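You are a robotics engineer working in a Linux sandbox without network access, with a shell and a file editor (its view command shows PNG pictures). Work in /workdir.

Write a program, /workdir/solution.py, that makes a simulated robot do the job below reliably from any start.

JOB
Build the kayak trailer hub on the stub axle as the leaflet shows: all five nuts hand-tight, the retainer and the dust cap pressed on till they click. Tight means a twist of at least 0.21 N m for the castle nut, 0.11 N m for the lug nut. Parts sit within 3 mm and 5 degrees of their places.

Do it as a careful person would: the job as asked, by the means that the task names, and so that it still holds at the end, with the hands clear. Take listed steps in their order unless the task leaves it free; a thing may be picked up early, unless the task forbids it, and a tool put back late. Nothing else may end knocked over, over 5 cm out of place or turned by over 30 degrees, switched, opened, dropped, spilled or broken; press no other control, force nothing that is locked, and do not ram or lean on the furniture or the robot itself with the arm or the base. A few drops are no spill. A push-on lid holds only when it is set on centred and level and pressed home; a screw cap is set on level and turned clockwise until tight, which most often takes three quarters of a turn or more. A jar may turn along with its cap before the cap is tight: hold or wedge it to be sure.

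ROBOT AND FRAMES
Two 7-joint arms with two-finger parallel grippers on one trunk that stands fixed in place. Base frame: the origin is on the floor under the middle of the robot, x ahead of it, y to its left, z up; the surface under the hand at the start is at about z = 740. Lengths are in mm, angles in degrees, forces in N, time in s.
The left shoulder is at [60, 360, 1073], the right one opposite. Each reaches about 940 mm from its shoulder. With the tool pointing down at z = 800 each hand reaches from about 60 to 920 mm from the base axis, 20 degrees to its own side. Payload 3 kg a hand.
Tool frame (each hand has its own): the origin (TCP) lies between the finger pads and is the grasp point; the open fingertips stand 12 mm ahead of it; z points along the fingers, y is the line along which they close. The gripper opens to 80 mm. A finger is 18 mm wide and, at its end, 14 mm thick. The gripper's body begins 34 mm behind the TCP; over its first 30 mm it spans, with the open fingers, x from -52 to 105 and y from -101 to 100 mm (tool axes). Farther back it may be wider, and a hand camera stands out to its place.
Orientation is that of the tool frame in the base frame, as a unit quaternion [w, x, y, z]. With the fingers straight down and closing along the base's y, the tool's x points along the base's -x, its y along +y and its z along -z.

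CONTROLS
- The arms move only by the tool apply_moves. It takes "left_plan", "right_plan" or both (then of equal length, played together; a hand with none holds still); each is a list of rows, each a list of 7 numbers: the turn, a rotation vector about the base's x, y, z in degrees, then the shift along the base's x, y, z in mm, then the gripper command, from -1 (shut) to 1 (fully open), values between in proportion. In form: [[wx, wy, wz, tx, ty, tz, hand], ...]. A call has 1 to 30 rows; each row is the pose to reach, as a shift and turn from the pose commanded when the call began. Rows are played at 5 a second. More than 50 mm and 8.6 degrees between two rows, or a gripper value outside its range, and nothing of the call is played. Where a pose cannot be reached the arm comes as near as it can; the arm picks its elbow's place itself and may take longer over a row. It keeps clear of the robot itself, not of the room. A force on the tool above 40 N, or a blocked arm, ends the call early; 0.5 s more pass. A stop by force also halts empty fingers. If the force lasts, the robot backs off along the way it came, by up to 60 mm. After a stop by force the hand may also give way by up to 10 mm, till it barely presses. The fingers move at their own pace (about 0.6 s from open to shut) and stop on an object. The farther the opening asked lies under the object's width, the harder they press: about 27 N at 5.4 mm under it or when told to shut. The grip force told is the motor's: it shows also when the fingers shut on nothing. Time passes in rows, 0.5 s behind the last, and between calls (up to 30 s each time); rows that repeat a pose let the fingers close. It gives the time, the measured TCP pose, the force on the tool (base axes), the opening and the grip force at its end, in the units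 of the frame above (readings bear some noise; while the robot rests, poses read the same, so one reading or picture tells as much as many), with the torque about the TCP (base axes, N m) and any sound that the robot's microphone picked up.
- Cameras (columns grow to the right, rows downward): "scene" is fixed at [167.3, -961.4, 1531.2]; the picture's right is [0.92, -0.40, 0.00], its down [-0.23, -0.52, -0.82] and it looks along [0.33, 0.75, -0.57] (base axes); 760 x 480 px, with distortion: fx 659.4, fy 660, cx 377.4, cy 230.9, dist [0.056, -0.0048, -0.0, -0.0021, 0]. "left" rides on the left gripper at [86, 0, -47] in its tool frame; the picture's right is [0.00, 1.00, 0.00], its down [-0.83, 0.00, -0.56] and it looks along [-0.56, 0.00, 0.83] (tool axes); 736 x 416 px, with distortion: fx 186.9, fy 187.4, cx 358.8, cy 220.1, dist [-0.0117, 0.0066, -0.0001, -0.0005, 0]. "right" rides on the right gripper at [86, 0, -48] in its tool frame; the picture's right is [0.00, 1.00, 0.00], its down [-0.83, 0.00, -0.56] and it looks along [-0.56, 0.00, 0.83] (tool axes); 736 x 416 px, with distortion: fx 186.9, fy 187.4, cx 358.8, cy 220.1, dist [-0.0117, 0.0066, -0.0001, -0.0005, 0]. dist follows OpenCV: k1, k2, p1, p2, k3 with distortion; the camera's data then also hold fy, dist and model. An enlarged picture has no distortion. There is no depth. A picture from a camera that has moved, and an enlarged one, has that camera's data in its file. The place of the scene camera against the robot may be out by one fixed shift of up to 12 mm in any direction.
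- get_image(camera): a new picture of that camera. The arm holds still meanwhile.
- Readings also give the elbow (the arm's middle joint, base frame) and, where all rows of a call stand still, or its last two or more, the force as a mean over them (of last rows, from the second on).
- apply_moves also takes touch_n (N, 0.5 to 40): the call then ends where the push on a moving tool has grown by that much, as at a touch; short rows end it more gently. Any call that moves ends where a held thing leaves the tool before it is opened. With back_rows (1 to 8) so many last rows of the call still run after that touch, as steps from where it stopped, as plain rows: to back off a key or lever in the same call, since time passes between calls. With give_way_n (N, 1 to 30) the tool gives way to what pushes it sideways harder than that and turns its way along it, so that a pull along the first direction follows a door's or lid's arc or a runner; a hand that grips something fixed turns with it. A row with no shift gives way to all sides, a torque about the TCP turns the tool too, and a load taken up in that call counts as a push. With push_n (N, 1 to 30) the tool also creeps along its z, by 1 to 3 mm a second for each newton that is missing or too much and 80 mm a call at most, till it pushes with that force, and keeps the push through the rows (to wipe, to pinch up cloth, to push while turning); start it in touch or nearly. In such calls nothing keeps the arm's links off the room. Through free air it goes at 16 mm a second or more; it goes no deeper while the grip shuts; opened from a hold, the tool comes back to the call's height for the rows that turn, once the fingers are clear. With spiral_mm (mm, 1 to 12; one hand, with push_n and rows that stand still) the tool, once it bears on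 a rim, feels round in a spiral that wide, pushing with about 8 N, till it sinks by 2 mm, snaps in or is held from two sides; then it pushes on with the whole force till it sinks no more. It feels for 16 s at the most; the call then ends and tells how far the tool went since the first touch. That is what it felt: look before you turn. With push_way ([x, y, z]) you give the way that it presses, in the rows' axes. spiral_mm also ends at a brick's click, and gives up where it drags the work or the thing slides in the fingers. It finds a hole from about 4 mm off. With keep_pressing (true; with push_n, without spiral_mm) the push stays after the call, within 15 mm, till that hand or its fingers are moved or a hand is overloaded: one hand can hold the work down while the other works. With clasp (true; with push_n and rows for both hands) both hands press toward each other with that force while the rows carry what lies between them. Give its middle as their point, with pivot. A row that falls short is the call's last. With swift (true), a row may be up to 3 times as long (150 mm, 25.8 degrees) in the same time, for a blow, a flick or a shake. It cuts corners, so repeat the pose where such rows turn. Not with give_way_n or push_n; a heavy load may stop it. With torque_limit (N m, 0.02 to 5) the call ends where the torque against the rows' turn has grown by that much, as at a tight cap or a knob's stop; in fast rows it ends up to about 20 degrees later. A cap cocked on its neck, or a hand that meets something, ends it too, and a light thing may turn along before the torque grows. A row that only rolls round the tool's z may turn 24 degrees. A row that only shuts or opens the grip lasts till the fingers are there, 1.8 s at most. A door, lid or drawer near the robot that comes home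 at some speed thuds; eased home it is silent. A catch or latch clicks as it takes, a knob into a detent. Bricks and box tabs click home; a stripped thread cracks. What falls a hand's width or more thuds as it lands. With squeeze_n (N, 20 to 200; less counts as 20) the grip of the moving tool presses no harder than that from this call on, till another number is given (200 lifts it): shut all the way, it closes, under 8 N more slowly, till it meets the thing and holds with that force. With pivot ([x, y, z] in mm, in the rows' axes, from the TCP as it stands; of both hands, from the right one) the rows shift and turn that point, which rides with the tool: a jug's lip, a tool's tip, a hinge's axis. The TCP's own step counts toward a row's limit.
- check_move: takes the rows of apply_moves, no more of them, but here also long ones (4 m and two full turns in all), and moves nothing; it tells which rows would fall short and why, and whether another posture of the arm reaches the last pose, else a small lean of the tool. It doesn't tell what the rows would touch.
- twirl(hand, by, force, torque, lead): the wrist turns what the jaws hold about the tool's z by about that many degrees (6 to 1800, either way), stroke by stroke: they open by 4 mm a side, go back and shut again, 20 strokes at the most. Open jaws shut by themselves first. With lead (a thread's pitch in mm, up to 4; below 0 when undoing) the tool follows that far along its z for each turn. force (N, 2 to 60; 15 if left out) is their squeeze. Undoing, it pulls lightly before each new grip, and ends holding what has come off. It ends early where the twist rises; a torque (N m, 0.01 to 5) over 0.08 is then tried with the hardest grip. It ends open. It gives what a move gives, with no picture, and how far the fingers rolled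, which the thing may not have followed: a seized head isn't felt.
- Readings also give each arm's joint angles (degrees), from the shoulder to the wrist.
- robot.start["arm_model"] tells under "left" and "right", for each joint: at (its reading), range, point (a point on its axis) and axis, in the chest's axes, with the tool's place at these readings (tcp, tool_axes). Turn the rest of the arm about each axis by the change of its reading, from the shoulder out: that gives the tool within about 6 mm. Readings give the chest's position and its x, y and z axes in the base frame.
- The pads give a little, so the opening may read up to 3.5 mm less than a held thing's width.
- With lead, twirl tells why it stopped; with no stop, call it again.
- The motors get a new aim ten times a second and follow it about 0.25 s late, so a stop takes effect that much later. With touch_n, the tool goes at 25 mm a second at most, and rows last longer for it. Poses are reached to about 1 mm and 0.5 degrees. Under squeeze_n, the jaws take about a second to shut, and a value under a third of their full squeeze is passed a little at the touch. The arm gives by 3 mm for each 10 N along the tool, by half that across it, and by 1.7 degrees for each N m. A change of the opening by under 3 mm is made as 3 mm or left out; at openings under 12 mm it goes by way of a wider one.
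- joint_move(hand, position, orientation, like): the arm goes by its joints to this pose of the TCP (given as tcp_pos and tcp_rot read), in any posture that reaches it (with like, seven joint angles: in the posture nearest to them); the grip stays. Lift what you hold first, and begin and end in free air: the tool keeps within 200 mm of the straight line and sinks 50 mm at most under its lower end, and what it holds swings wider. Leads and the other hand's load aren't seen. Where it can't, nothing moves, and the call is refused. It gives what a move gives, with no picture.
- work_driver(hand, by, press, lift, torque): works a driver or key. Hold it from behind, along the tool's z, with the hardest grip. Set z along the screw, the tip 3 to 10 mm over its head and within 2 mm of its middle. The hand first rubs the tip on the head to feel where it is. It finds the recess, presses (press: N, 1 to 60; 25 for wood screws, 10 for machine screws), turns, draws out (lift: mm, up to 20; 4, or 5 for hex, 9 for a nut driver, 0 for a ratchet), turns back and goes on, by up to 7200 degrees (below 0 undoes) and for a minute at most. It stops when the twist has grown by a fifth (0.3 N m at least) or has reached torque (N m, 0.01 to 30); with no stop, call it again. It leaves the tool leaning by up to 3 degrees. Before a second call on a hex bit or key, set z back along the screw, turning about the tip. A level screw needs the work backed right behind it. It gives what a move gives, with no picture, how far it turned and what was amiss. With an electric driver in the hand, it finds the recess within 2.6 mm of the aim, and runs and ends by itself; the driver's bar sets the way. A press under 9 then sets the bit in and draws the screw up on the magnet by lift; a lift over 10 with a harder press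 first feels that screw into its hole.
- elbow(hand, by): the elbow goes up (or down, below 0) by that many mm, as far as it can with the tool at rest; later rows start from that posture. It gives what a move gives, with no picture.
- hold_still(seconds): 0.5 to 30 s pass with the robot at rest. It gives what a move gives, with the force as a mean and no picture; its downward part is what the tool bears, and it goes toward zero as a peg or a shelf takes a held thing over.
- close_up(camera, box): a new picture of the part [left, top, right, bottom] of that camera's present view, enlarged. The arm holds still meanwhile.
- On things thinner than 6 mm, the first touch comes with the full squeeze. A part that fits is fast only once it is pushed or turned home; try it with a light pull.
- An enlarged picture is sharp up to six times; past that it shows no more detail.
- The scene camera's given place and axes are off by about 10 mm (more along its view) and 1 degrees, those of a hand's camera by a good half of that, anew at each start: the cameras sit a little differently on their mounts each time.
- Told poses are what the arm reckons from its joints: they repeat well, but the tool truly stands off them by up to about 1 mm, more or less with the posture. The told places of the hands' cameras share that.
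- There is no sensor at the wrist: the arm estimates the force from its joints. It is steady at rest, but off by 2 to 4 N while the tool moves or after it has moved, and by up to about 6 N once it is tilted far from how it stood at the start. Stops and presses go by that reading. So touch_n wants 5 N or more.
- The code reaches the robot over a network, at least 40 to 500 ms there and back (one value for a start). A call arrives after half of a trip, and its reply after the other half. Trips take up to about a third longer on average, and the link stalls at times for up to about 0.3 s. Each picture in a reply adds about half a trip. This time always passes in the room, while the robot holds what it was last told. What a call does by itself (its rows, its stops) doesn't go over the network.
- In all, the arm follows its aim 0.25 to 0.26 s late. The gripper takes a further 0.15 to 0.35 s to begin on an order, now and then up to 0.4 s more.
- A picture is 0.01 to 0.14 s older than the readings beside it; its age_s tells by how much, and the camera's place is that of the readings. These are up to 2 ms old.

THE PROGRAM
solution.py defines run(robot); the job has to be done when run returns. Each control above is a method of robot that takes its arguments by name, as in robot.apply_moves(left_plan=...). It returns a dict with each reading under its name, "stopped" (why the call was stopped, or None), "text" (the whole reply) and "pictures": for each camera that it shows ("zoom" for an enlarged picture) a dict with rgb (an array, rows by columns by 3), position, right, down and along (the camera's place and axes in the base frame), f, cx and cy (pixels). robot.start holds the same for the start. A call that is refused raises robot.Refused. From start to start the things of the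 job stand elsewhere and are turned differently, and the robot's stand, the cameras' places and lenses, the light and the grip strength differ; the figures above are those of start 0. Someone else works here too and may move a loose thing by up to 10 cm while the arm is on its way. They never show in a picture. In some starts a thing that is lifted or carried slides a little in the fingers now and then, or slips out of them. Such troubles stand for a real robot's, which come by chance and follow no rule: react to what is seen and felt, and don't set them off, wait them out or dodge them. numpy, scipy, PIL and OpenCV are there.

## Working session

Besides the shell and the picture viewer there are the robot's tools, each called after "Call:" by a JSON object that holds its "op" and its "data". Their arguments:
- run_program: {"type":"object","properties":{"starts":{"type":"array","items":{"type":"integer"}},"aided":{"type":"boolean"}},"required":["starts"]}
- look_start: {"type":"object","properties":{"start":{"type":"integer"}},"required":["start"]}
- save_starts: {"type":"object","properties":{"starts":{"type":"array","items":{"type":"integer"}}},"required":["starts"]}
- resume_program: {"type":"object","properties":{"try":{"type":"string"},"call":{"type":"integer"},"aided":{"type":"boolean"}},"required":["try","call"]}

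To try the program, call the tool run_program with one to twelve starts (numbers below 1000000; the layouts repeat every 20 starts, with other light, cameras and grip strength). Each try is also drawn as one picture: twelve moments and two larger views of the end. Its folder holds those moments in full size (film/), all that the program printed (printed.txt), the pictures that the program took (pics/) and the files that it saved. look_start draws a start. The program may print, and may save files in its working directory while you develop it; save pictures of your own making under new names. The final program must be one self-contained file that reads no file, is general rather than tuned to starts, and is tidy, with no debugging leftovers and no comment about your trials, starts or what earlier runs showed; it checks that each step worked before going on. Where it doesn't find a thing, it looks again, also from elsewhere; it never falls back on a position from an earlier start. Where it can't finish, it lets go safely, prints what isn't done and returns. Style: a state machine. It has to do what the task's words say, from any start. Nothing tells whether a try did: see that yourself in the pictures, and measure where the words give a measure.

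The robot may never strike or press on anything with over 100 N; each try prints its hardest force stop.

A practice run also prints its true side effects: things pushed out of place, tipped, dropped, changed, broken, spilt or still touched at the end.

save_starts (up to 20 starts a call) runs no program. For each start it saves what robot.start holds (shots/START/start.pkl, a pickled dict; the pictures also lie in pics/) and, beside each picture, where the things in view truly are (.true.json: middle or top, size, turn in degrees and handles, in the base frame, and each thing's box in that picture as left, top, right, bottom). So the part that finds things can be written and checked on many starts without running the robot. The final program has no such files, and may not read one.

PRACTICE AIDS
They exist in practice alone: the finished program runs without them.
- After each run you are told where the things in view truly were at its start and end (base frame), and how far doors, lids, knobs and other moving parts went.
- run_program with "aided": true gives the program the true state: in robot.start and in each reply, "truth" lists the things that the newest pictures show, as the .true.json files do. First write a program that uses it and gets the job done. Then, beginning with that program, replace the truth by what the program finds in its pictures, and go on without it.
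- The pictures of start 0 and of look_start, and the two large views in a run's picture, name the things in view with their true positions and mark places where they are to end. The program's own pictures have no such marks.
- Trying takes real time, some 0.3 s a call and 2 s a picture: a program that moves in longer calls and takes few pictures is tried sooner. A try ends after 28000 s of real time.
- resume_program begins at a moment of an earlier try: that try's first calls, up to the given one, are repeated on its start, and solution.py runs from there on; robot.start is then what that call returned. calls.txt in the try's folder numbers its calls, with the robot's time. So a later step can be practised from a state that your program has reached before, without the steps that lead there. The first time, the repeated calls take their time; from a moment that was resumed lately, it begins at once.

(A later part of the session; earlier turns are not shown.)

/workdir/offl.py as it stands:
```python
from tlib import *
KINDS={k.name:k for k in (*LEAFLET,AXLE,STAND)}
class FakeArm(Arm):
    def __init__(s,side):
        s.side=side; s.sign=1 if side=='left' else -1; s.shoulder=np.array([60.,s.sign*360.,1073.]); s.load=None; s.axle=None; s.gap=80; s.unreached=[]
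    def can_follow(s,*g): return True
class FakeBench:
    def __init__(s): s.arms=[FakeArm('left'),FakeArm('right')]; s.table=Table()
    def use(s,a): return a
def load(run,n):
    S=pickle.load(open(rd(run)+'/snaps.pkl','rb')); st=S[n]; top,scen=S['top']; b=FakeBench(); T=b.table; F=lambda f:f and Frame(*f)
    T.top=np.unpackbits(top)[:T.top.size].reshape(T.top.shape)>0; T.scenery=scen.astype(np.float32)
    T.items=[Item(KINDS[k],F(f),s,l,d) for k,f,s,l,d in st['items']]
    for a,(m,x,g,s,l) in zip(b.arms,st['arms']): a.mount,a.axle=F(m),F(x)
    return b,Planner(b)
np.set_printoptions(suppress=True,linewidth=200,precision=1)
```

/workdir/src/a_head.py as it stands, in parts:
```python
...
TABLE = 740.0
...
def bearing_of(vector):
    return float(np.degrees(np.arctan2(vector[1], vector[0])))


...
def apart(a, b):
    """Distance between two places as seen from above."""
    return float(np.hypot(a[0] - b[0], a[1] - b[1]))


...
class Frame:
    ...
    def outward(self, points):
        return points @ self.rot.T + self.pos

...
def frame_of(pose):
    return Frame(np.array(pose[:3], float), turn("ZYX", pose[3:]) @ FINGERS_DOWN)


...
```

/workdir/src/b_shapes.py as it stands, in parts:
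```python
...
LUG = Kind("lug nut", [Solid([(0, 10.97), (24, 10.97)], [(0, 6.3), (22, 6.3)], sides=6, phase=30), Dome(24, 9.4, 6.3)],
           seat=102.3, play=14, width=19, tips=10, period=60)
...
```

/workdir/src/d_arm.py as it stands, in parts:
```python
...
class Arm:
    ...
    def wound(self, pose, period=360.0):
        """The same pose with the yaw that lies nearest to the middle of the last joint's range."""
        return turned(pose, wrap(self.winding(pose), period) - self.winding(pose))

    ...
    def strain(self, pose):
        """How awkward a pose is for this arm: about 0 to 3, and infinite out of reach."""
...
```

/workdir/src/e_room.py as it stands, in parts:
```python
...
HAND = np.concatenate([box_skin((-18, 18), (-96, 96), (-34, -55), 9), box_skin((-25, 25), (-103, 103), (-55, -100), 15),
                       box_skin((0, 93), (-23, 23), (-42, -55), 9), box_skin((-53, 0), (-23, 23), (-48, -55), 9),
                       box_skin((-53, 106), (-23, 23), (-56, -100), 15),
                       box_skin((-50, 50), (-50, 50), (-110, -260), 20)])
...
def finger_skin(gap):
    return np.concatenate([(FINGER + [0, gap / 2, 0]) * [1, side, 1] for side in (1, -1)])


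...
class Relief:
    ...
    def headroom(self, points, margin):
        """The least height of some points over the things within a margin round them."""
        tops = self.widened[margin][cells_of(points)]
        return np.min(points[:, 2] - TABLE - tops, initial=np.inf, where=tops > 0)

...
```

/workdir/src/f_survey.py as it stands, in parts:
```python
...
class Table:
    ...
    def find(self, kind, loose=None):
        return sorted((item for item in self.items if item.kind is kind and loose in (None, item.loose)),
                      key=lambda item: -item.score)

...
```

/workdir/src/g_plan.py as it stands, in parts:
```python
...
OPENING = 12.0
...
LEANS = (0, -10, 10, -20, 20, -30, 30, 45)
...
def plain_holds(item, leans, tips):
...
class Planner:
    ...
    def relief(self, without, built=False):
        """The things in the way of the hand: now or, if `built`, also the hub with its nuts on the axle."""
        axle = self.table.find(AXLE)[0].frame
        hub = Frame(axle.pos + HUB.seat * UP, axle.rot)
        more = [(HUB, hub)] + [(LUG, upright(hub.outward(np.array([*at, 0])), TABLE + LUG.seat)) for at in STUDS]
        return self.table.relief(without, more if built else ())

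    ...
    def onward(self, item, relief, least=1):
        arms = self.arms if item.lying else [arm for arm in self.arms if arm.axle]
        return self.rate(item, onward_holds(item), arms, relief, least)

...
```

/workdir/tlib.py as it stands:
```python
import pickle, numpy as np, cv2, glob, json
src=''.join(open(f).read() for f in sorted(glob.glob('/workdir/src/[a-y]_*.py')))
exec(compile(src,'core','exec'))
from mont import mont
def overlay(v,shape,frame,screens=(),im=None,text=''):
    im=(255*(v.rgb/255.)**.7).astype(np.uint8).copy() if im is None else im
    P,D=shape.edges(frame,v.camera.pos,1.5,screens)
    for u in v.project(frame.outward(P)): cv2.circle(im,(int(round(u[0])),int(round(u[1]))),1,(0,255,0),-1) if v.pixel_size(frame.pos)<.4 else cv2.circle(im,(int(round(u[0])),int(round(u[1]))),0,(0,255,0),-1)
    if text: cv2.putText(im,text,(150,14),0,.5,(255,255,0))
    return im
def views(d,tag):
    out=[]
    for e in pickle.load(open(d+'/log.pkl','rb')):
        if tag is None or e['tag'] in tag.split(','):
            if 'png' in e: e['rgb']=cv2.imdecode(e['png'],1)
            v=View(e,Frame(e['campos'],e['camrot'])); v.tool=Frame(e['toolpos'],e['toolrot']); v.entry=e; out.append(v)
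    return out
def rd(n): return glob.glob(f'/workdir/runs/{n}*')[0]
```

Call:
{"op": "run_program", "data": {"starts": [6,14,17,24,25,26,27,28,29,31,33,35], "aided": true}}

```text
start 6: the program ran to its end; ended at 2124 s after 1227 calls; force stops 0; side effects: none; picture: runs/041_start6/film.png
truly, at the start (base frame, mm): grease seal middle [470.0, -5.0, 744.0], turned 46.0 degrees; taper bearing middle [627.0, 169.0, 748.0], turned -109.0 degrees; taper bearing middle [564.0, -235.0, 747.0], turned -63.0 degrees; alloy wheel hub middle [592.0, 363.0, 786.0], turned -11.0 degrees; spindle washer middle [702.0, -181.0, 760.0], turned -65.0 degrees; castle nut middle [502.0, -133.0, 749.0], turned -100.0 degrees; blue nut retainer middle [682.0, -55.0, 746.0], turned -118.0 degrees; lug nut middle [760.0, -24.0, 749.0], turned -169.0 degrees; lug nut middle [497.0, 94.0, 749.0], turned 111.0 degrees; lug nut middle [526.0, -326.0, 749.0], turned 121.0 degrees; lug nut middle [500.0, -204.0, 749.0], turned -64.0 degrees; dust cap middle [702.0, -400.0, 756.0], turned 145.0 degrees
truly, at the end (base frame, mm): grease seal middle [600.0, -50.0, 776.0], turned 7.0 degrees; taper bearing middle [600.0, -50.0, 787.0], turned -98.0 degrees; taper bearing middle [600.0, -50.0, 843.0], turned -72.0 degrees; alloy wheel hub middle [600.0, -50.0, 817.0], turned -1.0 degrees; spindle washer middle [599.0, -50.0, 852.0], turned -66.0 degrees; castle nut middle [600.0, -50.0, 863.0], turned -172.0 degrees; blue nut retainer middle [600.0, -50.0, 868.0], turned 57.0 degrees; lug nut middle [636.0, -14.0, 857.0], turned -166.0 degrees; lug nut middle [564.0, -13.0, 857.0], turned -136.0 degrees; lug nut middle [563.0, -85.0, 857.0], turned -105.0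 degrees; lug nut middle [635.0, -86.0, 857.0], turned -76.0 degrees; dust cap middle [600.0, -50.0, 868.0], turned 145.0 degrees
Setback: the right arm did not get there: stopped in row 4 (right hand): the held thing left the tool; the commanded pose is now the measured one
Setback: the right arm did not get there: stopped in row 11 (right hand): the held thing left the tool; the commanded pose is now the measured one
The hub is built.
step 12 calls 1227 real 2642 cpu 38

start 14: the program ran to its end; ended at 1933 s after 1213 calls; force stops 0; side effects: none; picture: runs/041_start14/film.png
truly, at the start (base frame, mm): grease seal middle [454.0, 334.0, 744.0], turned -127.0 degrees; taper bearing middle [512.0, 190.0, 748.0], turned -125.0 degrees; taper bearing middle [485.0, -182.0, 747.0], turned -74.0 degrees; alloy wheel hub middle [702.0, 201.0, 786.0], turned -3.0 degrees; spindle washer middle [723.0, -83.0, 760.0], turned -93.0 degrees; castle nut middle [531.0, 94.0, 749.0], turned -94.0 degrees; blue nut retainer middle [655.0, -214.0, 746.0], turned -66.0 degrees; lug nut middle [735.0, 93.0, 749.0], turned 7.0 degrees; lug nut middle [788.0, 310.0, 749.0], turned 21.0 degrees; lug nut middle [709.0, -159.0, 749.0], turned -3.0 degrees; lug nut middle [573.0, -172.0, 749.0], turned 41.0 degrees; dust cap middle [444.0, -92.0, 756.0], turned 131.0 degrees; washer stand middle [723.0, -83.0, 752.0], turned -93.0 degrees
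truly, at the end (base frame, mm): grease seal middle [600.0, 0.0, 776.0], turned -129.0 degrees; taper bearing middle [600.0, 0.0, 787.0], turned -94.0 degrees; taper bearing middle [600.0, 0.0, 843.0], turned -105.0 degrees; alloy wheel hub middle [600.0, -1.0, 817.0], turned -1.0 degrees; spindle washer middle [600.0, -1.0, 852.0], turned 162.0 degrees; castle nut middle [600.0, 0.0, 863.0], turned -52.0 degrees; blue nut retainer middle [600.0, 0.0, 868.0], turned -80.0 degrees; lug nut middle [565.0, 36.0, 857.0], turned 104.0 degrees; lug nut middle [635.0, -37.0, 857.0], turned 163.0 degrees; lug nut middle [563.0, -36.0, 857.0], turned -166.0 degrees; lug nut middle [636.0, 35.0, 857.0], turned -105.0 degrees; dust cap middle [600.0, -1.0, 868.0], turned 99.0 degrees
Setback: the inner bearing is no longer where it was
The hub is built.
step 12 calls 1213 real 2608 cpu 37

start 17: the program ran to its end; ended at 2121 s after 1360 calls; force stops 0; side effects: none; picture: runs/041_start17/film.png
truly, at the start (base frame, mm): grease seal middle [628.0, -147.0, 744.0], turned 34.0 degrees; taper bearing middle [480.0, 196.0, 748.0], turned -85.0 degrees; taper bearing middle [522.0, -111.0, 747.0], turned -83.0 degrees; alloy wheel hub middle [639.0, 142.0, 786.0], turned 59.0 degrees; spindle washer middle [719.0, -145.0, 760.0], turned -74.0 degrees; castle nut middle [529.0, -232.0, 749.0], turned -74.0 degrees; blue nut retainer middle [800.0, 25.0, 746.0], turned 84.0 degrees; lug nut middle [560.0, 341.0, 749.0], turned -40.0 degrees; lug nut middle [613.0, 367.0, 749.0], turned 74.0 degrees; lug nut middle [433.0, 8.0, 749.0], turned 159.0 degrees; lug nut middle [423.0, -262.0, 749.0], turned 155.0 degrees; dust cap middle [573.0,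 -317.0, 756.0], turned 142.0 degrees; washer stand middle [719.0, -145.0, 752.0], turned -74.0 degrees
truly, at the end (base frame, mm): grease seal middle [600.0, 0.0, 776.0], turned 21.0 degrees; taper bearing middle [600.0, 0.0, 787.0], turned -74.0 degrees; taper bearing middle [600.0, 0.0, 842.0], turned -116.0 degrees; alloy wheel hub middle [600.0, 1.0, 817.0], turned 88.0 degrees; spindle washer middle [599.0, 0.0, 852.0], turned -140.0 degrees; castle nut middle [600.0, 0.0, 863.0], turned -142.0 degrees; blue nut retainer middle [600.0, 0.0, 868.0], turned 129.0 degrees; lug nut middle [565.0, 37.0, 857.0], turned 45.0 degrees; lug nut middle [635.0, -36.0, 857.0], turned 43.0 degrees; lug nut middle [637.0, 35.0, 857.0], turned -108.0 degrees; lug nut middle [563.0, -34.0, 857.0], turned -167.0 degrees; dust cap middle [600.0, 1.0, 868.0], turned 141.0 degrees
Setback: the left arm did not get there: stopped in row 3 (left hand): the arm was blocked (forearm on something outside); the commanded pose is now the measured one
Setback: the left arm fell short
Setback: the left arm did not get there: stopped in row 13 (left hand): the held thing left the tool; the commanded pose is now the measured one
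Setback: the left arm did not get there: stopped in row 3 (left hand): the held thing left the tool; the commanded pose is now the measured one
Setback: the left arm did not get there: stopped in row 17 (left hand): the held thing left the tool; the commanded pose is now the measured one
Setback: the left arm did not get there: stopped in row 3 (left hand): the held thing left the tool; the commanded pose is now the measured one
Setback: the left arm did not get there: stopped in row 13 (left hand): the held thing left the tool; the commanded pose is now the measured one
The hub is built.
step 12 calls 1360 real 2791 cpu 44

start 24: the program ran to its end; ended at 1979 s after 1203 calls; force stops 0; side effects: none; picture: runs/041_start24/film.png
truly, at the start (base frame, mm): grease seal middle [492.0, -15.0, 744.0], turned -160.0 degrees; taper bearing middle [360.0, 328.0, 748.0], turned 41.0 degrees; taper bearing middle [385.0, -40.0, 747.0], turned -65.0 degrees; alloy wheel hub middle [493.0, 259.0, 786.0], turned -93.0 degrees; spindle washer middle [642.0, -62.0, 760.0], turned -101.0 degrees; castle nut middle [348.0, 152.0, 749.0], turned 94.0 degrees; blue nut retainer middle [385.0, 52.0, 746.0], turned 7.0 degrees; lug nut middle [563.0, 402.0, 749.0], turned -109.0 degrees; lug nut middle [329.0, 226.0, 749.0], turned 23.0 degrees; lug nut middle [514.0, -161.0, 749.0], turned 150.0 degrees; lug nut middle [354.0, -174.0, 749.0], turned 159.0 degrees; dust cap middle [661.0, 171.0, 756.0], turned 17.0 degrees; leaflet middle [833.0, 10.0, 873.0], turned -96.0 degrees; washer stand middle [642.0, -62.0, 752.0], turned -101.0 degrees
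truly, at the end (base frame, mm): grease seal middle [500.0, 100.0, 776.0], turned -117.0 degrees; taper bearing middle [500.0, 100.0, 787.0], turned 29.0 degrees; taper bearing middle [500.0, 100.0, 843.0], turned -28.0 degrees; alloy wheel hub middle [500.0, 100.0, 817.0], turned -97.0 degrees; spindle washer middle [500.0, 100.0, 852.0], turned -57.0 degrees; castle nut middle [500.0, 100.0, 863.0], turned 161.0 degrees; blue nut retainer middle [500.0, 100.0, 868.0], turned 63.0 degrees; lug nut middle [468.0, 139.0, 857.0], turned 39.0 degrees; lug nut middle [540.0, 131.0, 857.0], turned -172.0 degrees; lug nut middle [460.0, 68.0, 857.0], turned -127.0 degrees; lug nut middle [531.0, 60.0, 857.0], turned -82.0 degrees; dust cap middle [500.0, 100.0, 868.0], turned 26.0 degrees; wheel chock middle [900.0, -420.0, 790.0], turned -96.0 degrees
Setback: the right arm did not get there: stopped in row 14 (right hand): the held thing left the tool; the commanded pose is now the measured one
Setback: the left arm did not get there: stopped in row 20 (left hand): the held thing left the tool; the commanded pose is now the measured one
The hub is built.
step 12 calls 1203 real 2719 cpu 35

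start 25: the program ran to its end; ended at 2342 s after 1471 calls; force stops 0; side effects: none; picture: runs/041_start25/film.png
truly, at the start (base frame, mm): grease seal middle [448.0, 0.0, 744.0], turned 110.0 degrees; taper bearing middle [573.0, 313.0, 748.0], turned -142.0 degrees; taper bearing middle [601.0, -142.0, 747.0], turned -114.0 degrees; alloy wheel hub middle [650.0, 172.0, 786.0], turned -135.0 degrees; spindle washer middle [715.0, -156.0, 760.0], turned -95.0 degrees; castle nut middle [744.0, -10.0, 749.0], turned -161.0 degrees; blue nut retainer middle [504.0, -272.0, 746.0], turned -34.0 degrees; lug nut middle [515.0, 99.0, 749.0], turned -53.0 degrees; lug nut middle [783.0, 357.0, 749.0], turned -141.0 degrees; lug nut middle [579.0, -336.0, 749.0], turned -166.0 degrees; lug nut middle [429.0, -66.0, 749.0], turned -158.0 degrees; dust cap middle [501.0, -153.0, 756.0], turned 56.0 degrees
truly, at the end (base frame, mm): grease seal middle [600.0, 0.0, 776.0], turned 59.0 degrees; taper bearing middle [600.0, 0.0, 787.0], turned -129.0 degrees; taper bearing middle [600.0, 0.0, 843.0], turned 147.0 degrees; alloy wheel hub middle [600.0, 0.0, 817.0], turned -91.0 degrees; spindle washer middle [599.0, 0.0, 852.0], turned -107.0 degrees; castle nut middle [600.0, 0.0, 863.0], turned -174.0 degrees; blue nut retainer middle [600.0, 0.0, 868.0], turned -48.0 degrees; lug nut middle [637.0, 36.0, 857.0], turned 58.0 degrees; lug nut middle [636.0, -36.0, 857.0], turned 163.0 degrees; lug nut middle [621.0, -331.0, 750.0], turned -177.0 degrees; lug nut middle [565.0, 37.0, 857.0], turned 104.0 degrees; dust cap middle [501.0, -153.0, 756.0], turned 56.0 degrees
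Setback: the right arm did not get there: stopped in row 5 (right hand): the held thing left the tool; the commanded pose is now the measured one
Setback: the right arm did not get there: stopped in row 3 (right hand): the held thing left the tool; the commanded pose is now the measured one
Not done: lug nut, dust cap.
step 10 calls 1471 real 2604 cpu 48

start 26: the program ran to its end; ended at 2177 s after 1218 calls; force stops 0; side effects: none; picture: runs/041_start26/film.png
truly, at the start (base frame, mm): grease seal middle [470.0, -5.0, 744.0], turned 46.0 degrees; taper bearing middle [627.0, 169.0, 748.0], turned -109.0 degrees; taper bearing middle [564.0, -235.0, 747.0], turned -63.0 degrees; alloy wheel hub middle [593.0, 363.0, 786.0], turned -11.0 degrees; spindle washer middle [702.0, -181.0, 760.0], turned -65.0 degrees; castle nut middle [502.0, -133.0, 749.0], turned -100.0 degrees; blue nut retainer middle [682.0, -55.0, 746.0], turned -118.0 degrees; lug nut middle [760.0, -24.0, 749.0], turned -169.0 degrees; lug nut middle [497.0, 94.0, 749.0], turned 111.0 degrees; lug nut middle [526.0, -326.0, 749.0], turned 121.0 degrees; lug nut middle [500.0, -204.0, 749.0], turned -64.0 degrees; dust cap middle [702.0, -400.0, 756.0], turned 145.0 degrees; washer stand middle [702.0, -181.0, 752.0], turned -65.0 degrees
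truly, at the end (base frame, mm): grease seal middle [600.0, -50.0, 776.0], turned 1.0 degrees; taper bearing middle [600.0, -50.0, 787.0], turned -102.0 degrees; taper bearing middle [600.0, -50.0, 843.0], turned -79.0 degrees; alloy wheel hub middle [601.0, -50.0, 817.0], turned 2.0 degrees; spindle washer middle [600.0, -50.0, 852.0], turned -63.0 degrees; castle nut middle [600.0, -50.0, 863.0], turned -177.0 degrees; blue nut retainer middle [600.0, -50.0, 868.0], turned 81.0 degrees; lug nut middle [564.0, -15.0, 857.0], turned 107.0 degrees; lug nut middle [637.0, -85.0, 857.0], turned -134.0 degrees; lug nut middle [576.0, -134.0, 755.0], turned -166.0 degrees; lug nut middle [635.0, -13.0, 857.0], turned -164.0 degrees; dust cap middle [702.0, -400.0, 756.0], turned 145.0 degrees
Setback: the right arm did not get there: stopped in row 13 (right hand): the held thing left the tool; the commanded pose is now the measured one
Setback: the left arm did not get there: stopped in row 7 (left hand): the held thing left the tool; the commanded pose is now the measured one
Setback: the left arm did not get there: stopped in row 7 (left hand): the held thing left the tool; the commanded pose is now the measured one
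Setback: the hand cannot get at the lug nut
Setback: the hand cannot get at the lug nut
Setback: the hand cannot get at the lug nut
Setback: the hand cannot get at the lug nut
Setback: the hand cannot get at the lug nut
Setback: the hand cannot get at the lug nut
Setback: the hand cannot get at the lug nut
Setback: the hand cannot get at the lug nut
Setback: the hand cannot get at the lug nut
Not done: lug nut, dust cap.
step 10 calls 1218 real 2545 cpu 44

start 27: the program ran to its end; ended at 2059 s after 1250 calls; force stops 0; side effects: none; picture: runs/041_start27/film.png
truly, at the start (base frame, mm): grease seal middle [715.0, -79.0, 744.0], turned -150.0 degrees; taper bearing middle [535.0, 407.0, 748.0], turned -180.0 degrees; taper bearing middle [551.0, -99.0, 747.0], turned -101.0 degrees; alloy wheel hub middle [695.0, 168.0, 786.0], turned -70.0 degrees; spindle washer middle [578.0, -211.0, 760.0], turned -103.0 degrees; castle nut middle [754.0, 36.0, 749.0], turned -17.0 degrees; blue nut retainer middle [782.0, -232.0, 746.0], turned 172.0 degrees; lug nut middle [420.0, 60.0, 749.0], turned -175.0 degrees; lug nut middle [544.0, 295.0, 749.0], turned 70.0 degrees; lug nut middle [542.0, -365.0, 749.0], turned -14.0 degrees; lug nut middle [431.0, -200.0, 749.0], turned 32.0 degrees; dust cap middle [461.0, -46.0, 756.0], turned 44.0 degrees; washer stand middle [578.0, -211.0, 752.0], turned -103.0 degrees; leaflet middle [926.0, 34.0, 873.0], turned -100.0 degrees
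truly, at the end (base frame, mm): grease seal middle [600.0, 0.0, 776.0], turned -179.0 degrees; taper bearing middle [600.0, 0.0, 787.0], turned 164.0 degrees; taper bearing middle [600.0, 0.0, 842.0], turned -93.0 degrees; alloy wheel hub middle [600.0, 0.0, 817.0], turned -107.0 degrees; spindle washer middle [600.0, 0.0, 852.0], turned -160.0 degrees; castle nut middle [600.0, 0.0, 863.0], turned 82.0 degrees; blue nut retainer middle [600.0, 0.0, 868.0], turned -128.0 degrees; lug nut middle [576.0, 45.0, 857.0], turned -152.0 degrees; lug nut middle [624.0, -45.0, 857.0], turned -152.0 degrees; lug nut middle [645.0, 24.0, 857.0], turned -122.0 degrees; lug nut middle [555.0, -24.0, 857.0], turned 178.0 degrees; dust cap middle [600.0, 0.0, 868.0], turned 73.0 degrees; washer stand middle [578.0, -211.0, 752.0], turned -103.0 degrees
Setback: the inner bearing is no longer where it was
Setback: the left arm did not get there: stopped in row 6 (left hand): the held thing left the tool; the commanded pose is now the measured one
The hub is built.
step 12 calls 1250 real 2886 cpu 38

start 28: the program ran to its end; ended at 2438 s after 1288 calls; force stops 0; side effects: none; picture: runs/041_start28/film.png
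truly, at the start (base frame, mm): grease seal middle [602.0, 144.0, 744.0], turned -166.0 degrees; taper bearing middle [379.0, 58.0, 748.0], turned -69.0 degrees; taper bearing middle [473.0, -345.0, 747.0], turned -73.0 degrees; alloy wheel hub middle [587.0, -4.0, 786.0], turned 108.0 degrees; spindle washer middle [601.0, -376.0, 760.0], turned -128.0 degrees; castle nut middle [600.0, -259.0, 749.0], turned -166.0 degrees; blue nut retainer middle [607.0, -153.0, 746.0], turned 165.0 degrees; lug nut middle [393.0, -224.0, 749.0], turned -79.0 degrees; lug nut middle [418.0, 205.0, 749.0], turned -68.0 degrees; lug nut middle [515.0, -118.0, 749.0], turned 156.0 degrees; lug nut middle [392.0, -368.0, 749.0], turned -135.0 degrees; dust cap middle [345.0, -116.0, 756.0], turned -129.0 degrees; washer stand middle [601.0, -376.0, 752.0], turned -128.0 degrees; leaflet middle [833.0, -285.0, 873.0], turned -95.0 degrees
truly, at the end (base frame, mm): grease seal middle [500.0, -200.0, 776.0], turned 164.0 degrees; taper bearing middle [500.0, -200.0, 843.0], turned -60.0 degrees; alloy wheel hub middle [500.0, -200.0, 817.0], turned 87.0 degrees; spindle washer middle [500.0, -200.0, 852.0], turned -130.0 degrees; castle nut middle [500.0, -200.0, 863.0], turned 9.0 degrees; blue nut retainer middle [500.0, -200.0, 868.0], turned 0.0 degrees; lug nut middle [466.0, -162.0, 857.0], turned 102.0 degrees; lug nut middle [463.0, -234.0, 857.0], turned 72.0 degrees; lug nut middle [538.0, -166.0, 857.0], turned 132.0 degrees; lug nut middle [534.0, -237.0, 857.0], turned -78.0 degrees; dust cap middle [500.0, -200.0, 868.0], turned -161.0 degrees; washer stand middle [601.0, -376.0, 752.0], turned -128.0 degrees; leaflet middle [833.0, -285.0, 873.0], turned -95.0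 degrees; work gloves middle [866.0, 298.0, 753.0], turned -82.0 degrees
Setback: the outer bearing is no longer where it was
The hub is built.
step 12 calls 1288 real 2988 cpu 60

start 29: the program ran to its end; ended at 1448 s after 1061 calls; force stops 0; side effects: none; picture: runs/041_start29/film.png
truly, at the start (base frame, mm): grease seal middle [696.0, -72.0, 744.0], turned 23.0 degrees; taper bearing middle [510.0, 429.0, 748.0], turned 28.0 degrees; taper bearing middle [536.0, -65.0, 747.0], turned -90.0 degrees; alloy wheel hub middle [722.0, 248.0, 786.0], turned -66.0 degrees; spindle washer middle [779.0, -9.0, 760.0], turned -78.0 degrees; castle nut middle [796.0, -125.0, 749.0], turned 103.0 degrees; blue nut retainer middle [672.0, -264.0, 746.0], turned 11.0 degrees; lug nut middle [602.0, 423.0, 749.0], turned 128.0 degrees; lug nut middle [511.0, 152.0, 749.0], turned -11.0 degrees; lug nut middle [555.0, -259.0, 749.0], turned -70.0 degrees; lug nut middle [627.0, -170.0, 749.0], turned -59.0 degrees; dust cap middle [546.0, -154.0, 756.0], turned 103.0 degrees; leaflet middle [933.0, 126.0, 873.0], turned -91.0 degrees
truly, at the end (base frame, mm): grease seal middle [650.0, 50.0, 776.0], turned -38.0 degrees; taper bearing middle [650.0, 50.0, 787.0], turned 11.0 degrees; taper bearing middle [650.0, 50.0, 843.0], turned -135.0 degrees; alloy wheel hub middle [650.0, 50.0, 817.0], turned -98.0 degrees; spindle washer middle [650.0, 50.0, 852.0], turned -118.0 degrees; castle nut middle [650.0, 50.0, 863.0], turned 47.0 degrees; blue nut retainer middle [650.0, 50.0, 868.0], turned -12.0 degrees; lug nut middle [620.0, 390.0, 750.0], turned -177.0 degrees; lug nut middle [511.0, 152.0, 749.0], turned -11.0 degrees; lug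 nut middle [555.0, -259.0, 749.0], turned -70.0 degrees; lug nut middle [627.0, -170.0, 749.0], turned -59.0 degrees; dust cap middle [546.0, -154.0, 756.0], turned 103.0 degrees
Not done: lug nut, lug nut, lug nut, lug nut, dust cap.
step 7 calls 1061 real 1166 cpu 38

start 31: the program ran to its end; ended at 2337 s after 1440 calls; force stops 1, the hardest at 40 N; side effects: none; picture: runs/041_start31/film.png
truly, at the start (base frame, mm): grease seal middle [481.0, 32.0, 744.0], turned -149.0 degrees; taper bearing middle [446.0, 120.0, 748.0], turned -96.0 degrees; taper bearing middle [531.0, -190.0, 747.0], turned -89.0 degrees; alloy wheel hub middle [577.0, 262.0, 786.0], turned 78.0 degrees; spindle washer middle [662.0, -203.0, 760.0], turned -108.0 degrees; castle nut middle [562.0, -114.0, 749.0], turned -124.0 degrees; blue nut retainer middle [736.0, -89.0, 746.0], turned 84.0 degrees; lug nut middle [705.0, 17.0, 749.0], turned -23.0 degrees; lug nut middle [498.0, -48.0, 749.0], turned -160.0 degrees; lug nut middle [436.0, -324.0, 749.0], turned 168.0 degrees; lug nut middle [445.0, -118.0, 749.0], turned -173.0 degrees; dust cap middle [457.0, -213.0, 756.0], turned 71.0 degrees; washer stand middle [662.0, -203.0, 752.0], turned -108.0 degrees
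truly, at the end (base frame, mm): grease seal middle [600.0, 0.0, 776.0], turned -104.0 degrees; taper bearing middle [600.0, -1.0, 787.0], turned -66.0 degrees; taper bearing middle [600.0, 0.0, 842.0], turned -98.0 degrees; alloy wheel hub middle [600.0, 0.0, 817.0], turned 90.0 degrees; spindle washer middle [599.0, 0.0, 852.0], turned -122.0 degrees; castle nut middle [600.0, 0.0, 863.0], turned 115.0 degrees; blue nut retainer middle [600.0, 0.0, 868.0], turned -49.0 degrees; lug nut middle [564.0, 35.0, 857.0], turned -134.0 degrees; lug nut middle [498.0, -48.0, 749.0], turned -160.0 degrees; lug nut middle [565.0, -37.0, 857.0], turned -104.0 degrees; lug nut middle [771.0, -330.0, 750.0], turned -178.0 degrees; dust cap middle [457.0, -213.0, 756.0], turned 71.0 degrees; washer stand middle [662.0, -203.0, 752.0], turned -108.0 degrees
Not done: lug nut, lug nut, dust cap.
step 9 calls 1440 real 2336 cpu 46

start 33: the program ran to its end; ended at 2421 s after 1473 calls; force stops 0; side effects: none; picture: runs/041_start33/film.png
truly, at the start (base frame, mm): grease seal middle [462.0, 166.0, 744.0], turned 149.0 degrees; taper bearing middle [451.0, 308.0, 748.0], turned -3.0 degrees; taper bearing middle [503.0, -77.0, 747.0], turned -119.0 degrees; alloy wheel hub middle [649.0, 258.0, 786.0], turned -26.0 degrees; spindle washer middle [717.0, -48.0, 760.0], turned -65.0 degrees; castle nut middle [464.0, -5.0, 749.0], turned -109.0 degrees; blue nut retainer middle [705.0, 106.0, 746.0], turned -168.0 degrees; lug nut middle [494.0, 455.0, 749.0], turned -101.0 degrees; lug nut middle [498.0, 404.0, 749.0], turned -175.0 degrees; lug nut middle [709.0, -158.0, 749.0], turned -150.0 degrees; lug nut middle [554.0, -207.0, 749.0],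 turned -101.0 degrees; dust cap middle [643.0, -201.0, 756.0], turned -10.0 degrees; washer stand middle [717.0, -48.0, 752.0], turned -65.0 degrees
truly, at the end (base frame, mm): grease seal middle [600.0, 100.0, 776.0], turned 177.0 degrees; taper bearing middle [600.0, 100.0, 787.0], turned -85.0 degrees; taper bearing middle [600.0, 99.0, 843.0], turned -142.0 degrees; alloy wheel hub middle [600.0, 99.0, 817.0], turned 1.0 degrees; spindle washer middle [599.0, 100.0, 852.0], turned -92.0 degrees; castle nut middle [600.0, 100.0, 863.0], turned -170.0 degrees; blue nut retainer middle [600.0, 100.0, 868.0], turned -44.0 degrees; lug nut middle [637.0, 64.0, 857.0], turned 106.0 degrees; lug nut middle [635.0, 136.0, 857.0], turned -103.0 degrees; lug nut middle [565.0, 63.0, 857.0], turned -165.0 degrees; lug nut middle [563.0, 134.0, 857.0], turned -15.0 degrees; dust cap middle [600.0, 99.0, 868.0], turned -24.0 degrees
Setback: the left arm did not get there: stopped in row 11 (left hand): the held thing left the tool; the commanded pose is now the measured one
Setback: the left arm did not get there: stopped in row 13 (left hand): the held thing left the tool; the commanded pose is now the measured one
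Setback: the lug nut is no longer where it was
Setback: the right arm did not get there: stopped in row 3 (right hand): the held thing left the tool; the commanded pose is now the measured one
Setback: the left arm did not get there: stopped in row 8 (left hand): the held thing left the tool; the commanded pose is now the measured one
The hub is built.
step 12 calls 1473 real 2824 cpu 48

start 35: the program ran to its end; ended at 1965 s after 1126 calls; force stops 0; side effects: none; picture: runs/041_start35/film.png
truly, at the start (base frame, mm): grease seal middle [458.0, 172.0, 744.0], turned -85.0 degrees; taper bearing middle [441.0, 90.0, 748.0], turned 57.0 degrees; taper bearing middle [386.0, -29.0, 747.0], turned -101.0 degrees; alloy wheel hub middle [655.0, 60.0, 786.0], turned -107.0 degrees; spindle washer middle [537.0, -123.0, 760.0], turned -77.0 degrees; castle nut middle [471.0, -318.0, 749.0], turned 168.0 degrees; blue nut retainer middle [390.0, -397.0, 746.0], turned -102.0 degrees; lug nut middle [490.0, 376.0, 749.0], turned -160.0 degrees; lug nut middle [619.0, 332.0, 749.0], turned -94.0 degrees; lug nut middle [373.0, -216.0, 749.0], turned 169.0 degrees; lug nut middle [664.0, -147.0, 749.0], turned -136.0 degrees; dust cap middle [714.0, -242.0, 756.0], turned 9.0 degrees; washer stand middle [537.0, -123.0, 752.0], turned -77.0 degrees
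truly, at the end (base frame, mm): grease seal middle [550.0, 0.0, 776.0], turned -40.0 degrees; taper bearing middle [550.0, 0.0, 787.0], turned 86.0 degrees; taper bearing middle [550.0, 0.0, 843.0], turned -150.0 degrees; alloy wheel hub middle [550.0, 0.0, 817.0], turned -95.0 degrees; spindle washer middle [550.0, 0.0, 852.0], turned -155.0 degrees; castle nut middle [550.0, 0.0, 863.0], turned 125.0 degrees; blue nut retainer middle [550.0, 0.0, 868.0], turned -104.0 degrees; lug nut middle [517.0, 38.0, 857.0], turned -140.0 degrees; lug nut middle [511.0, -33.0, 857.0], turned 10.0 degrees; lug nut middle [589.0, 32.0, 857.0], turned 9.0 degrees; lug nut middle [583.0, -39.0, 857.0], turned 100.0 degrees; dust cap middle [550.0, 0.0, 868.0], turned -11.0 degrees
The hub is built.
step 12 calls 1126 real 2498 cpu 35
```

```bash
cd /workdir; for s in 29 25 31; do echo == $s; grep -E "CHOOSE lug|held|pick lug|SETB|untw" runs/041_start$s/trace.txt | tail -14 | cut -c1-170; done; grep -n -B8 -A3 -i "force on the tool" runs/041_start31/trace.txt | grep -v "as was asked" | grep -i -E "40|above|over" | cut -c1-250 | tail -4
```

```text
== 29
   held [-14.15   0.1    3.98] [57.3 -0.1] gap 21.1
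   held [-14.23   0.08   4.  ] [57.3 -0. ] gap 21.1
CHOOSE lug nut left [619. 390. 754.   3.   0.   0.] cost -0.0 put [620. 390. 755.   3.   0.   0.] cpu 0.2 [ 24.  33. -25. 123.  27.  30. -19.]
   fit 148 pick lug nut [634.17 390.45 750.02] tilt 90.0 yaw 171.9 score 0.71
   held [-14.22   0.09   4.39] [57.3 -0. ] gap 21.1
   held [-14.25   0.08   4.39] [57.3  0.1] gap 21.1
CHOOSE lug nut left [619. 390. 754.   3.   0.   0.] cost -0.0 put [620. 390. 755.   3.   0.   0.] cpu 0.3 [ 24.  33. -25. 122.  27.  30. -18.]
   fit 151 pick lug nut [635.17 390.77 749.88] tilt 90.0 yaw -177.9 score 0.73
   held [-14.4    0.05   4.27] [57.3  0.1] gap 21.1
   held [-14.3    0.06   4.23] [57.3  0.1] gap 21.1
CHOOSE lug nut left [619. 390. 754.   3.   0.   0.] cost -0.0 put [620. 390. 755.   3.   0.   0.] cpu 0.3 [ 24.  33. -25. 123.  27.  30. -18.]
   fit 154 pick lug nut [634.55 390.92 749.98] tilt 90.0 yaw -178.2 score 0.71
   held [-14.09   0.09   4.52] [57.3 -0.1] gap 21.1
   held [-14.08   0.09   4.51] [57.3 -0. ] gap 21.1
== 25
   held [-14.49   0.08   4.73] [57.3  0.1] gap 21.1
   held [-14.63   0.09   4.77] [57.3  0. ] gap 21.1
CHOOSE lug nut right [ 589. -330.  754.    3.    0.    0.] cost -0.0 put [ 590. -330.  755.    3.    0.    0.] cpu 0.3 [ 19.  27. -14. 130.  15.  25. -10.]
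   fit 185 pick lug nut [ 604.14 -328.5   750.42] tilt 90.0 yaw -99.9 score 0.66
   play t 2249.5 p [589.9, -328.8, 775.8] yaw 3.2 F [1.0, 2.4, -0.9] T [-0.28, 0.23, -0.22] gap 15.2  stopped in row 3 (right hand): the held thing left the tool; the com
   SETBACK the right arm did not get there: stopped in row 3 (right hand): the held thing left the tool; the commanded pose is now the measured one
CHOOSE lug nut right [ 590. -324.  754.    1.    0.    0.] cost 0.0 put [ 620. -330.  755.    3.    0.    0.] cpu 0.3 [ 19.  13. -23. 109.   4.  74.  -6.]
   fit 188 pick lug nut [ 603.5  -323.65  750.47] tilt 90.0 yaw -133.9 score 0.61
   held [-14.9    0.08   5.27] [57.3 -0. ] gap 21.1
   held [-14.99   0.08   5.3 ] [57.3 -0. ] gap 21.1
CHOOSE lug nut right [ 620. -330.  754.    3.    0.    0.] cost -0.0 put [ 620. -330.  755.    3.    0.    0.] cpu 0.3 [ 18.  30. -14. 124.  15.  27. -10.]
   fit 191 pick lug nut [ 634.16 -329.4   750.52] tilt 90.0 yaw -173.7 score 0.67
   held [-14.77   0.11   4.52] [57.3 -0. ] gap 20.7
   held [-15.09   0.06   4.66] [57.3 -0.1] gap 20.7
== 31
   held [-13.77  -0.04   3.91] [57.3  0.2] gap 21.0
   held [-13.74  -0.03   3.91] [57.3  0.1] gap 21.0
CHOOSE lug nut right [ 769. -330.  754.    2.    0.    0.] cost -0.0 put [ 770. -330.  755.    2.    0.    0.] cpu 0.3 [ 3. 49. -1. 86.  1. 44. -0.]
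   fit 178 pick lug nut [ 783.33 -329.29  750.82] tilt 90.0 yaw -92.1 score 0.75
   held [-13.74   0.     3.55] [57.3 -0. ] gap 21.0
   held [-13.96   0.     3.67] [57.3  0. ] gap 21.0
CHOOSE lug nut right [ 769. -330.  754.    2.    0.    0.] cost -0.0 put [ 770. -330.  755.    2.    0.    0.] cpu 0.3 [ 3. 49. -0. 86.  1. 44. -0.]
   fit 181 pick lug nut [ 783.84 -329.14  750.53] tilt 90.0 yaw -175.8 score 0.75
   held [-14.08  -0.01   3.24] [57.3  0. ] gap 21.0
   held [-14.1   -0.     3.26] [57.3  0. ] gap 21.0
CHOOSE lug nut right [ 769. -330.  754.    2.    0.    0.] cost -0.0 put [ 770. -330.  755.    2.    0.    0.] cpu 0.3 [ 3. 50. -0. 86.  1. 44. -0.]
   fit 184 pick lug nut [ 784.52 -329.79  750.47] tilt 90.0 yaw -169.2 score 0.73
   held [-14.08  -0.02   3.89] [57.3  0.1] gap 21.0
   held [-14.04  -0.04   3.88] [57.3  0.1] gap 21.0
233-   fit 88 pick lug nut [ 616.23 -359.67  740.79] tilt 0.0 yaw 0.8 score 0.56
236-MOUNT call 540 t 886.4 lug nut
240-   trim [ 0.36  0.11 -0.06 -0.08  0.14 -0.32] [ 27.  23.   6. 116.  -4.  41. -11.]
305-   fit 106 pick lug nut [587.87 210.43 740.49] tilt 0.0 yaw 46.4 score 0.67
```

```bash
cd /workdir; for s in 29 25 31; do echo == $s; grep -E "CHOOSE lug|cannot" runs/041_start$s/trace.txt | tail -12 | head -5| sed 's/array//g' | tr -s ' '| cut -c1-260; done; grep -c "cannot follow" runs/041*/trace.txt | tr '\n' ' '; echo; grep -B6 -A4 "blocked" runs/041_start17/trace.txt | grep -v item| cut -c1-260; grep -n "play" runs/041_start31/trace.txt | grep -v -E "as was asked|as much as|torque|snap" | cut -c1-250
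```

```text
== 29
CHOOSE lug nut left [619. 390. 754. 3. 0. 0.] cost -0.0 put [620. 390. 755. 3. 0. 0.] cpu 0.3 [ 22. 32. -23. 123. 25. 30. -18.]
CHOOSE lug nut left [619. 390. 754. 3. 0. 0.] cost -0.0 put [620. 390. 755. 3. 0. 0.] cpu 0.3 [ 22. 32. -23. 123. 25. 30. -17.]
CHOOSE lug nut left [619. 390. 754. 3. 0. 0.] cost -0.0 put [620. 390. 755. 3. 0. 0.] cpu 0.3 [ 23. 32. -24. 123. 26. 30. -18.]
CHOOSE lug nut left [619. 390. 754. 3. 0. 0.] cost -0.0 put [620. 390. 755. 3. 0. 0.] cpu 0.3 [ 22. 33. -24. 122. 26. 30. -18.]
CHOOSE lug nut left [619. 390. 754. 3. 0. 0.] cost -0.0 put [620. 390. 755. 3. 0. 0.] cpu 0.3 [ 24. 33. -25. 123. 27. 30. -18.]
== 25
CHOOSE lug nut right [ 589. -330. 754. 3. 0. 0.] cost -0.0 put [ 590. -330. 755. 3. 0. 0.] cpu 0.3 [ 17. 27. -12. 130. 13. 25. -9.]
CHOOSE lug nut right [ 589. -330. 754. 3. 0. 0.] cost -0.0 put [ 590. -330. 755. 3. 0. 0.] cpu 0.3 [ 18. 27. -13. 130. 14. 25. -10.]
CHOOSE lug nut right [ 590. -330. 754. 3. 0. 0.] cost -0.0 put [ 590. -330. 755. 3. 0. 0.] cpu 0.3 [ 18. 27. -13. 130. 14. 25. -10.]
CHOOSE lug nut right [ 589. -330. 754. 3. 0. 0.] cost -0.0 put [ 590. -330. 755. 3. 0. 0.] cpu 0.3 [ 19. 27. -14. 130. 15. 25. -10.]
CHOOSE lug nut right [ 589. -330. 754. 3. 0. 0.] cost -0.0 put [ 590. -330. 755. 3. 0. 0.] cpu 0.3 [ 18. 27. -13. 130. 14. 25. -10.]
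== 31
CHOOSE lug nut right [ 768. -330. 754. 2. 0. 0.] cost -0.0 put [ 770. -330. 755. 2. 0. 0.] cpu 0.3 [ 4. 50. -2. 86. 2. 45. -1.]
CHOOSE lug nut right [ 769. -330. 754. 2. 0. 0.] cost -0.0 put [ 770. -330. 755. 2. 0. 0.] cpu 0.3 [ 4. 50. -2. 86. 2. 45. -1.]
CHOOSE lug nut right [ 769. -330. 754. 3. 0. 0.] cost -0.0 put [ 770. -330. 755. 2. 0. 0.] cpu 0.3 [ 4. 50. -2. 86. 2. 45. -0.]
CHOOSE lug nut right [ 768. -330. 754. 2. 0. 0.] cost -0.0 put [ 770. -330. 755. 2. 0. 0.] cpu 0.3 [ 4. 50. -2. 86. 2. 45. -0.]
CHOOSE lug nut right [ 769. -330. 754. 2. 0. 0.] cost -0.0 put [ 770. -330. 755. 2. 0. 0.] cpu 0.3 [ 4. 49. -1. 86. 2. 44. -1.]
runs/041_start14/trace.txt:0 runs/041_start17/trace.txt:15 runs/041_start24/trace.txt:1 runs/041_start25/trace.txt:1 runs/041_start26/trace.txt:0 runs/041_start27/trace.txt:1 runs/041_start28/trace.txt:0 runs/041_start29/trace.txt:2 runs/041_start31/trace.txt:6 runs/041_start33/trace.txt:10 runs/041_start35/trace.txt:2 runs/041_start6/trace.txt:1 
   cannot follow left [array([ 799.,   25.,  855., -150.,   20.,    0.]), array([ 799.,   25.,  810., -150.,   20.,    0.])]
   cannot follow left [array([ 799.,   26.,  855., -180.,   20.,    0.]), array([ 799.,   26.,  810., -180.,   20.,    0.])]
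   cannot follow left [array([ 798.,   26.,  856., -165.,   30.,    0.]), array([ 798.,   26.,  811., -165.,   30.,    0.])]
CHOOSE retainer left [ 798.   26.  756. -180.   30.    0.] cost 4.0 put [623. 209. 756. -15.  30.   0.] cpu 0.6 [  6.  -5. -19. 122.  -2.  62. -12.]
FETCH call 416 t 573.5 retainer
   fit 75 pick retainer [800.1   26.14 740.38] tilt 0.0 yaw -0.0 score 0.81
   play t 587.5 p [798.9, 26.9, 799.4] yaw -180.0 F [0.0, -1.1, 0.4] T [0.11, 0.25, 0.04] gap 53.2  stopped in row 3 (left hand): the arm was blocked (forearm on something outside); the commanded pose is now the measured one
   SETBACK the left arm did not get there: stopped in row 3 (left hand): the arm was blocked (forearm on something outside); the commanded pose is now the measured one
      TRUE [([800.0, 25.0, 746.0], 0)]
RECOVER call 423 t 587.5 retainer
SEARCH call 429 t 595.3 retainer
   SETBACK the left arm fell short
75:   play t 374.3 p [599.1, -1.1, 870.2] yaw 7.1 F [-1.9, -1.6, -0.6] T [0.1, -0.13, 0.03] gap 44.4  stopped in row 3 (left hand): the force on the tool passed its limit at 40 N (the readings are from after the stop); the commanded pose is now the m
```

```bash
cd /workdir; grep -h "cannot" runs/041_start29/trace.txt runs/041_start25/trace.txt | sed 's/array//g' | tr -s ' '| cut -c1-300; cat > t_.py <<'E'
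from offl import *
def last(run,state='choose'):
    S=pickle.load(open(rd(run)+'/snaps.pkl','rb')); return load(run,max(k for k in S if k!='top' and S[k]['state']==state))
b,p=last('041_start29','fetch'); T=b.table
item=min(T.find(LUG,loose=True),key=lambda i:apart(i.middle,(620,390))); print(item.middle,bearing_of(item.frame.axis))
print([(e.arm.side,e.grasp.round(),round(e.cost,1)) for e in p.onward(item,p.relief([item]))])
S=pickle.load(open(rd('041_start26')+'/snaps.pkl','rb')); 
for n in sorted(k for k in S if k!='top' and S[k]['state']=='choose')[-3:-2]:
  b,p=load('041_start26',n); T=b.table
  for item in T.find(LUG,loose=True):
    print(n,item.middle,item.frame.tilt,item.frame.yaw); rel=p.relief([item])
    for pose,w in plain_holds(item,LEANS,LUG.tips):
        t=frame_of(pose); h=rel.headroom(t.outward(HAND),6); f=rel.headroom(t.outward(finger_skin(w+OPENING)),2)
        if h>-25: print(pose.round(),'hand',round(h,0),'fing',round(f,0),'low',round(t.outward(HAND)[:,2].min()-TABLE),[round(a.strain(a.wound(pose)),1) for a in b.arms])
E
python3 t_.py; grep -E "item lug|TRUE \[" runs/041_start26/trace.txt | tail -6 | cut -c1-250
```

```text
 cannot follow left [([ 583., 411., 857., -129., 50., 0.]), ([ 583., 411., 812., -129., 50., 0.])]
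 cannot follow left [([ 613., 383., 857., -132., 50., 0.]), ([ 613., 383., 812., -132., 50., 0.])]
 cannot follow right [([ 582., -323., 857., 138., 50., 0.]), ([ 582., -323., 812., 138., 50., 0.])]
[619.3 390.  749.5] -177.0604745055239
[('left', array([ 609.,  390.,  757., -177.,   50.,    0.]), np.float64(3.8))]
1166 [ 576.9 -135.5  755.1] 0.006550629533433473 12.973736848897815
[ 577. -137.  761.  103.  -20.    0.] hand -23.0 fing inf low 29 [inf, np.float64(1.0)]
[ 578. -138.  760.  103.  -30.    0.] hand -18.0 fing inf low 10 [inf, np.float64(1.3)]
[ 575. -137.  760.  223.   30.    0.] hand -24.0 fing 5.0 low 35 [np.float64(2.1), inf]
[ 574. -138.  758.  223.   45.    0.] hand -6.0 fing 6.0 low 15 [np.float64(2.7), inf]
[ 578. -140.  758.  283.   45.    0.] hand -6.0 fing inf low 15 [inf, np.float64(5.8)]
[ 575. -137.  761.  403.  -20.    0.] hand -23.0 fing 4.0 low 29 [np.float64(4.4), np.float64(0.3)]
[ 575. -137.  760.  403.  -30.    0.] hand -18.0 fing 5.0 low 10 [np.float64(4.8), np.float64(0.4)]
      TRUE [([600.0, -50.0, 863.0], 0), ([600.0, -50.0, 868.0], 0), ([564.0, -15.0, 857.0], 0), ([637.0, -85.0, 857.0], 0), ([576.0, -134.0, 755.0], 0), ([635.0, -13.0, 857.0], 0)]
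   item lug nut [634.3 -12.8 858. ] tilt 0 yaw 17 score 0.82
   item lug nut [563.3 -14.7 858.1] tilt 0 yaw -13 score 0.74
   item lug nut [637.1 -84.  859.2] tilt 0 yaw -14 score 0.79
   item lug nut [ 576.9 -135.4  755.1] tilt 0 yaw 13 score 0.66
      TRUE [([600.0, -50.0, 863.0], 0), ([600.0, -50.0, 868.0], 0), ([564.0, -15.0, 857.0], 0), ([637.0, -85.0, 857.0], 0), ([576.0, -134.0, 755.0], 0), ([635.0, -13.0, 857.0], 0)]
```

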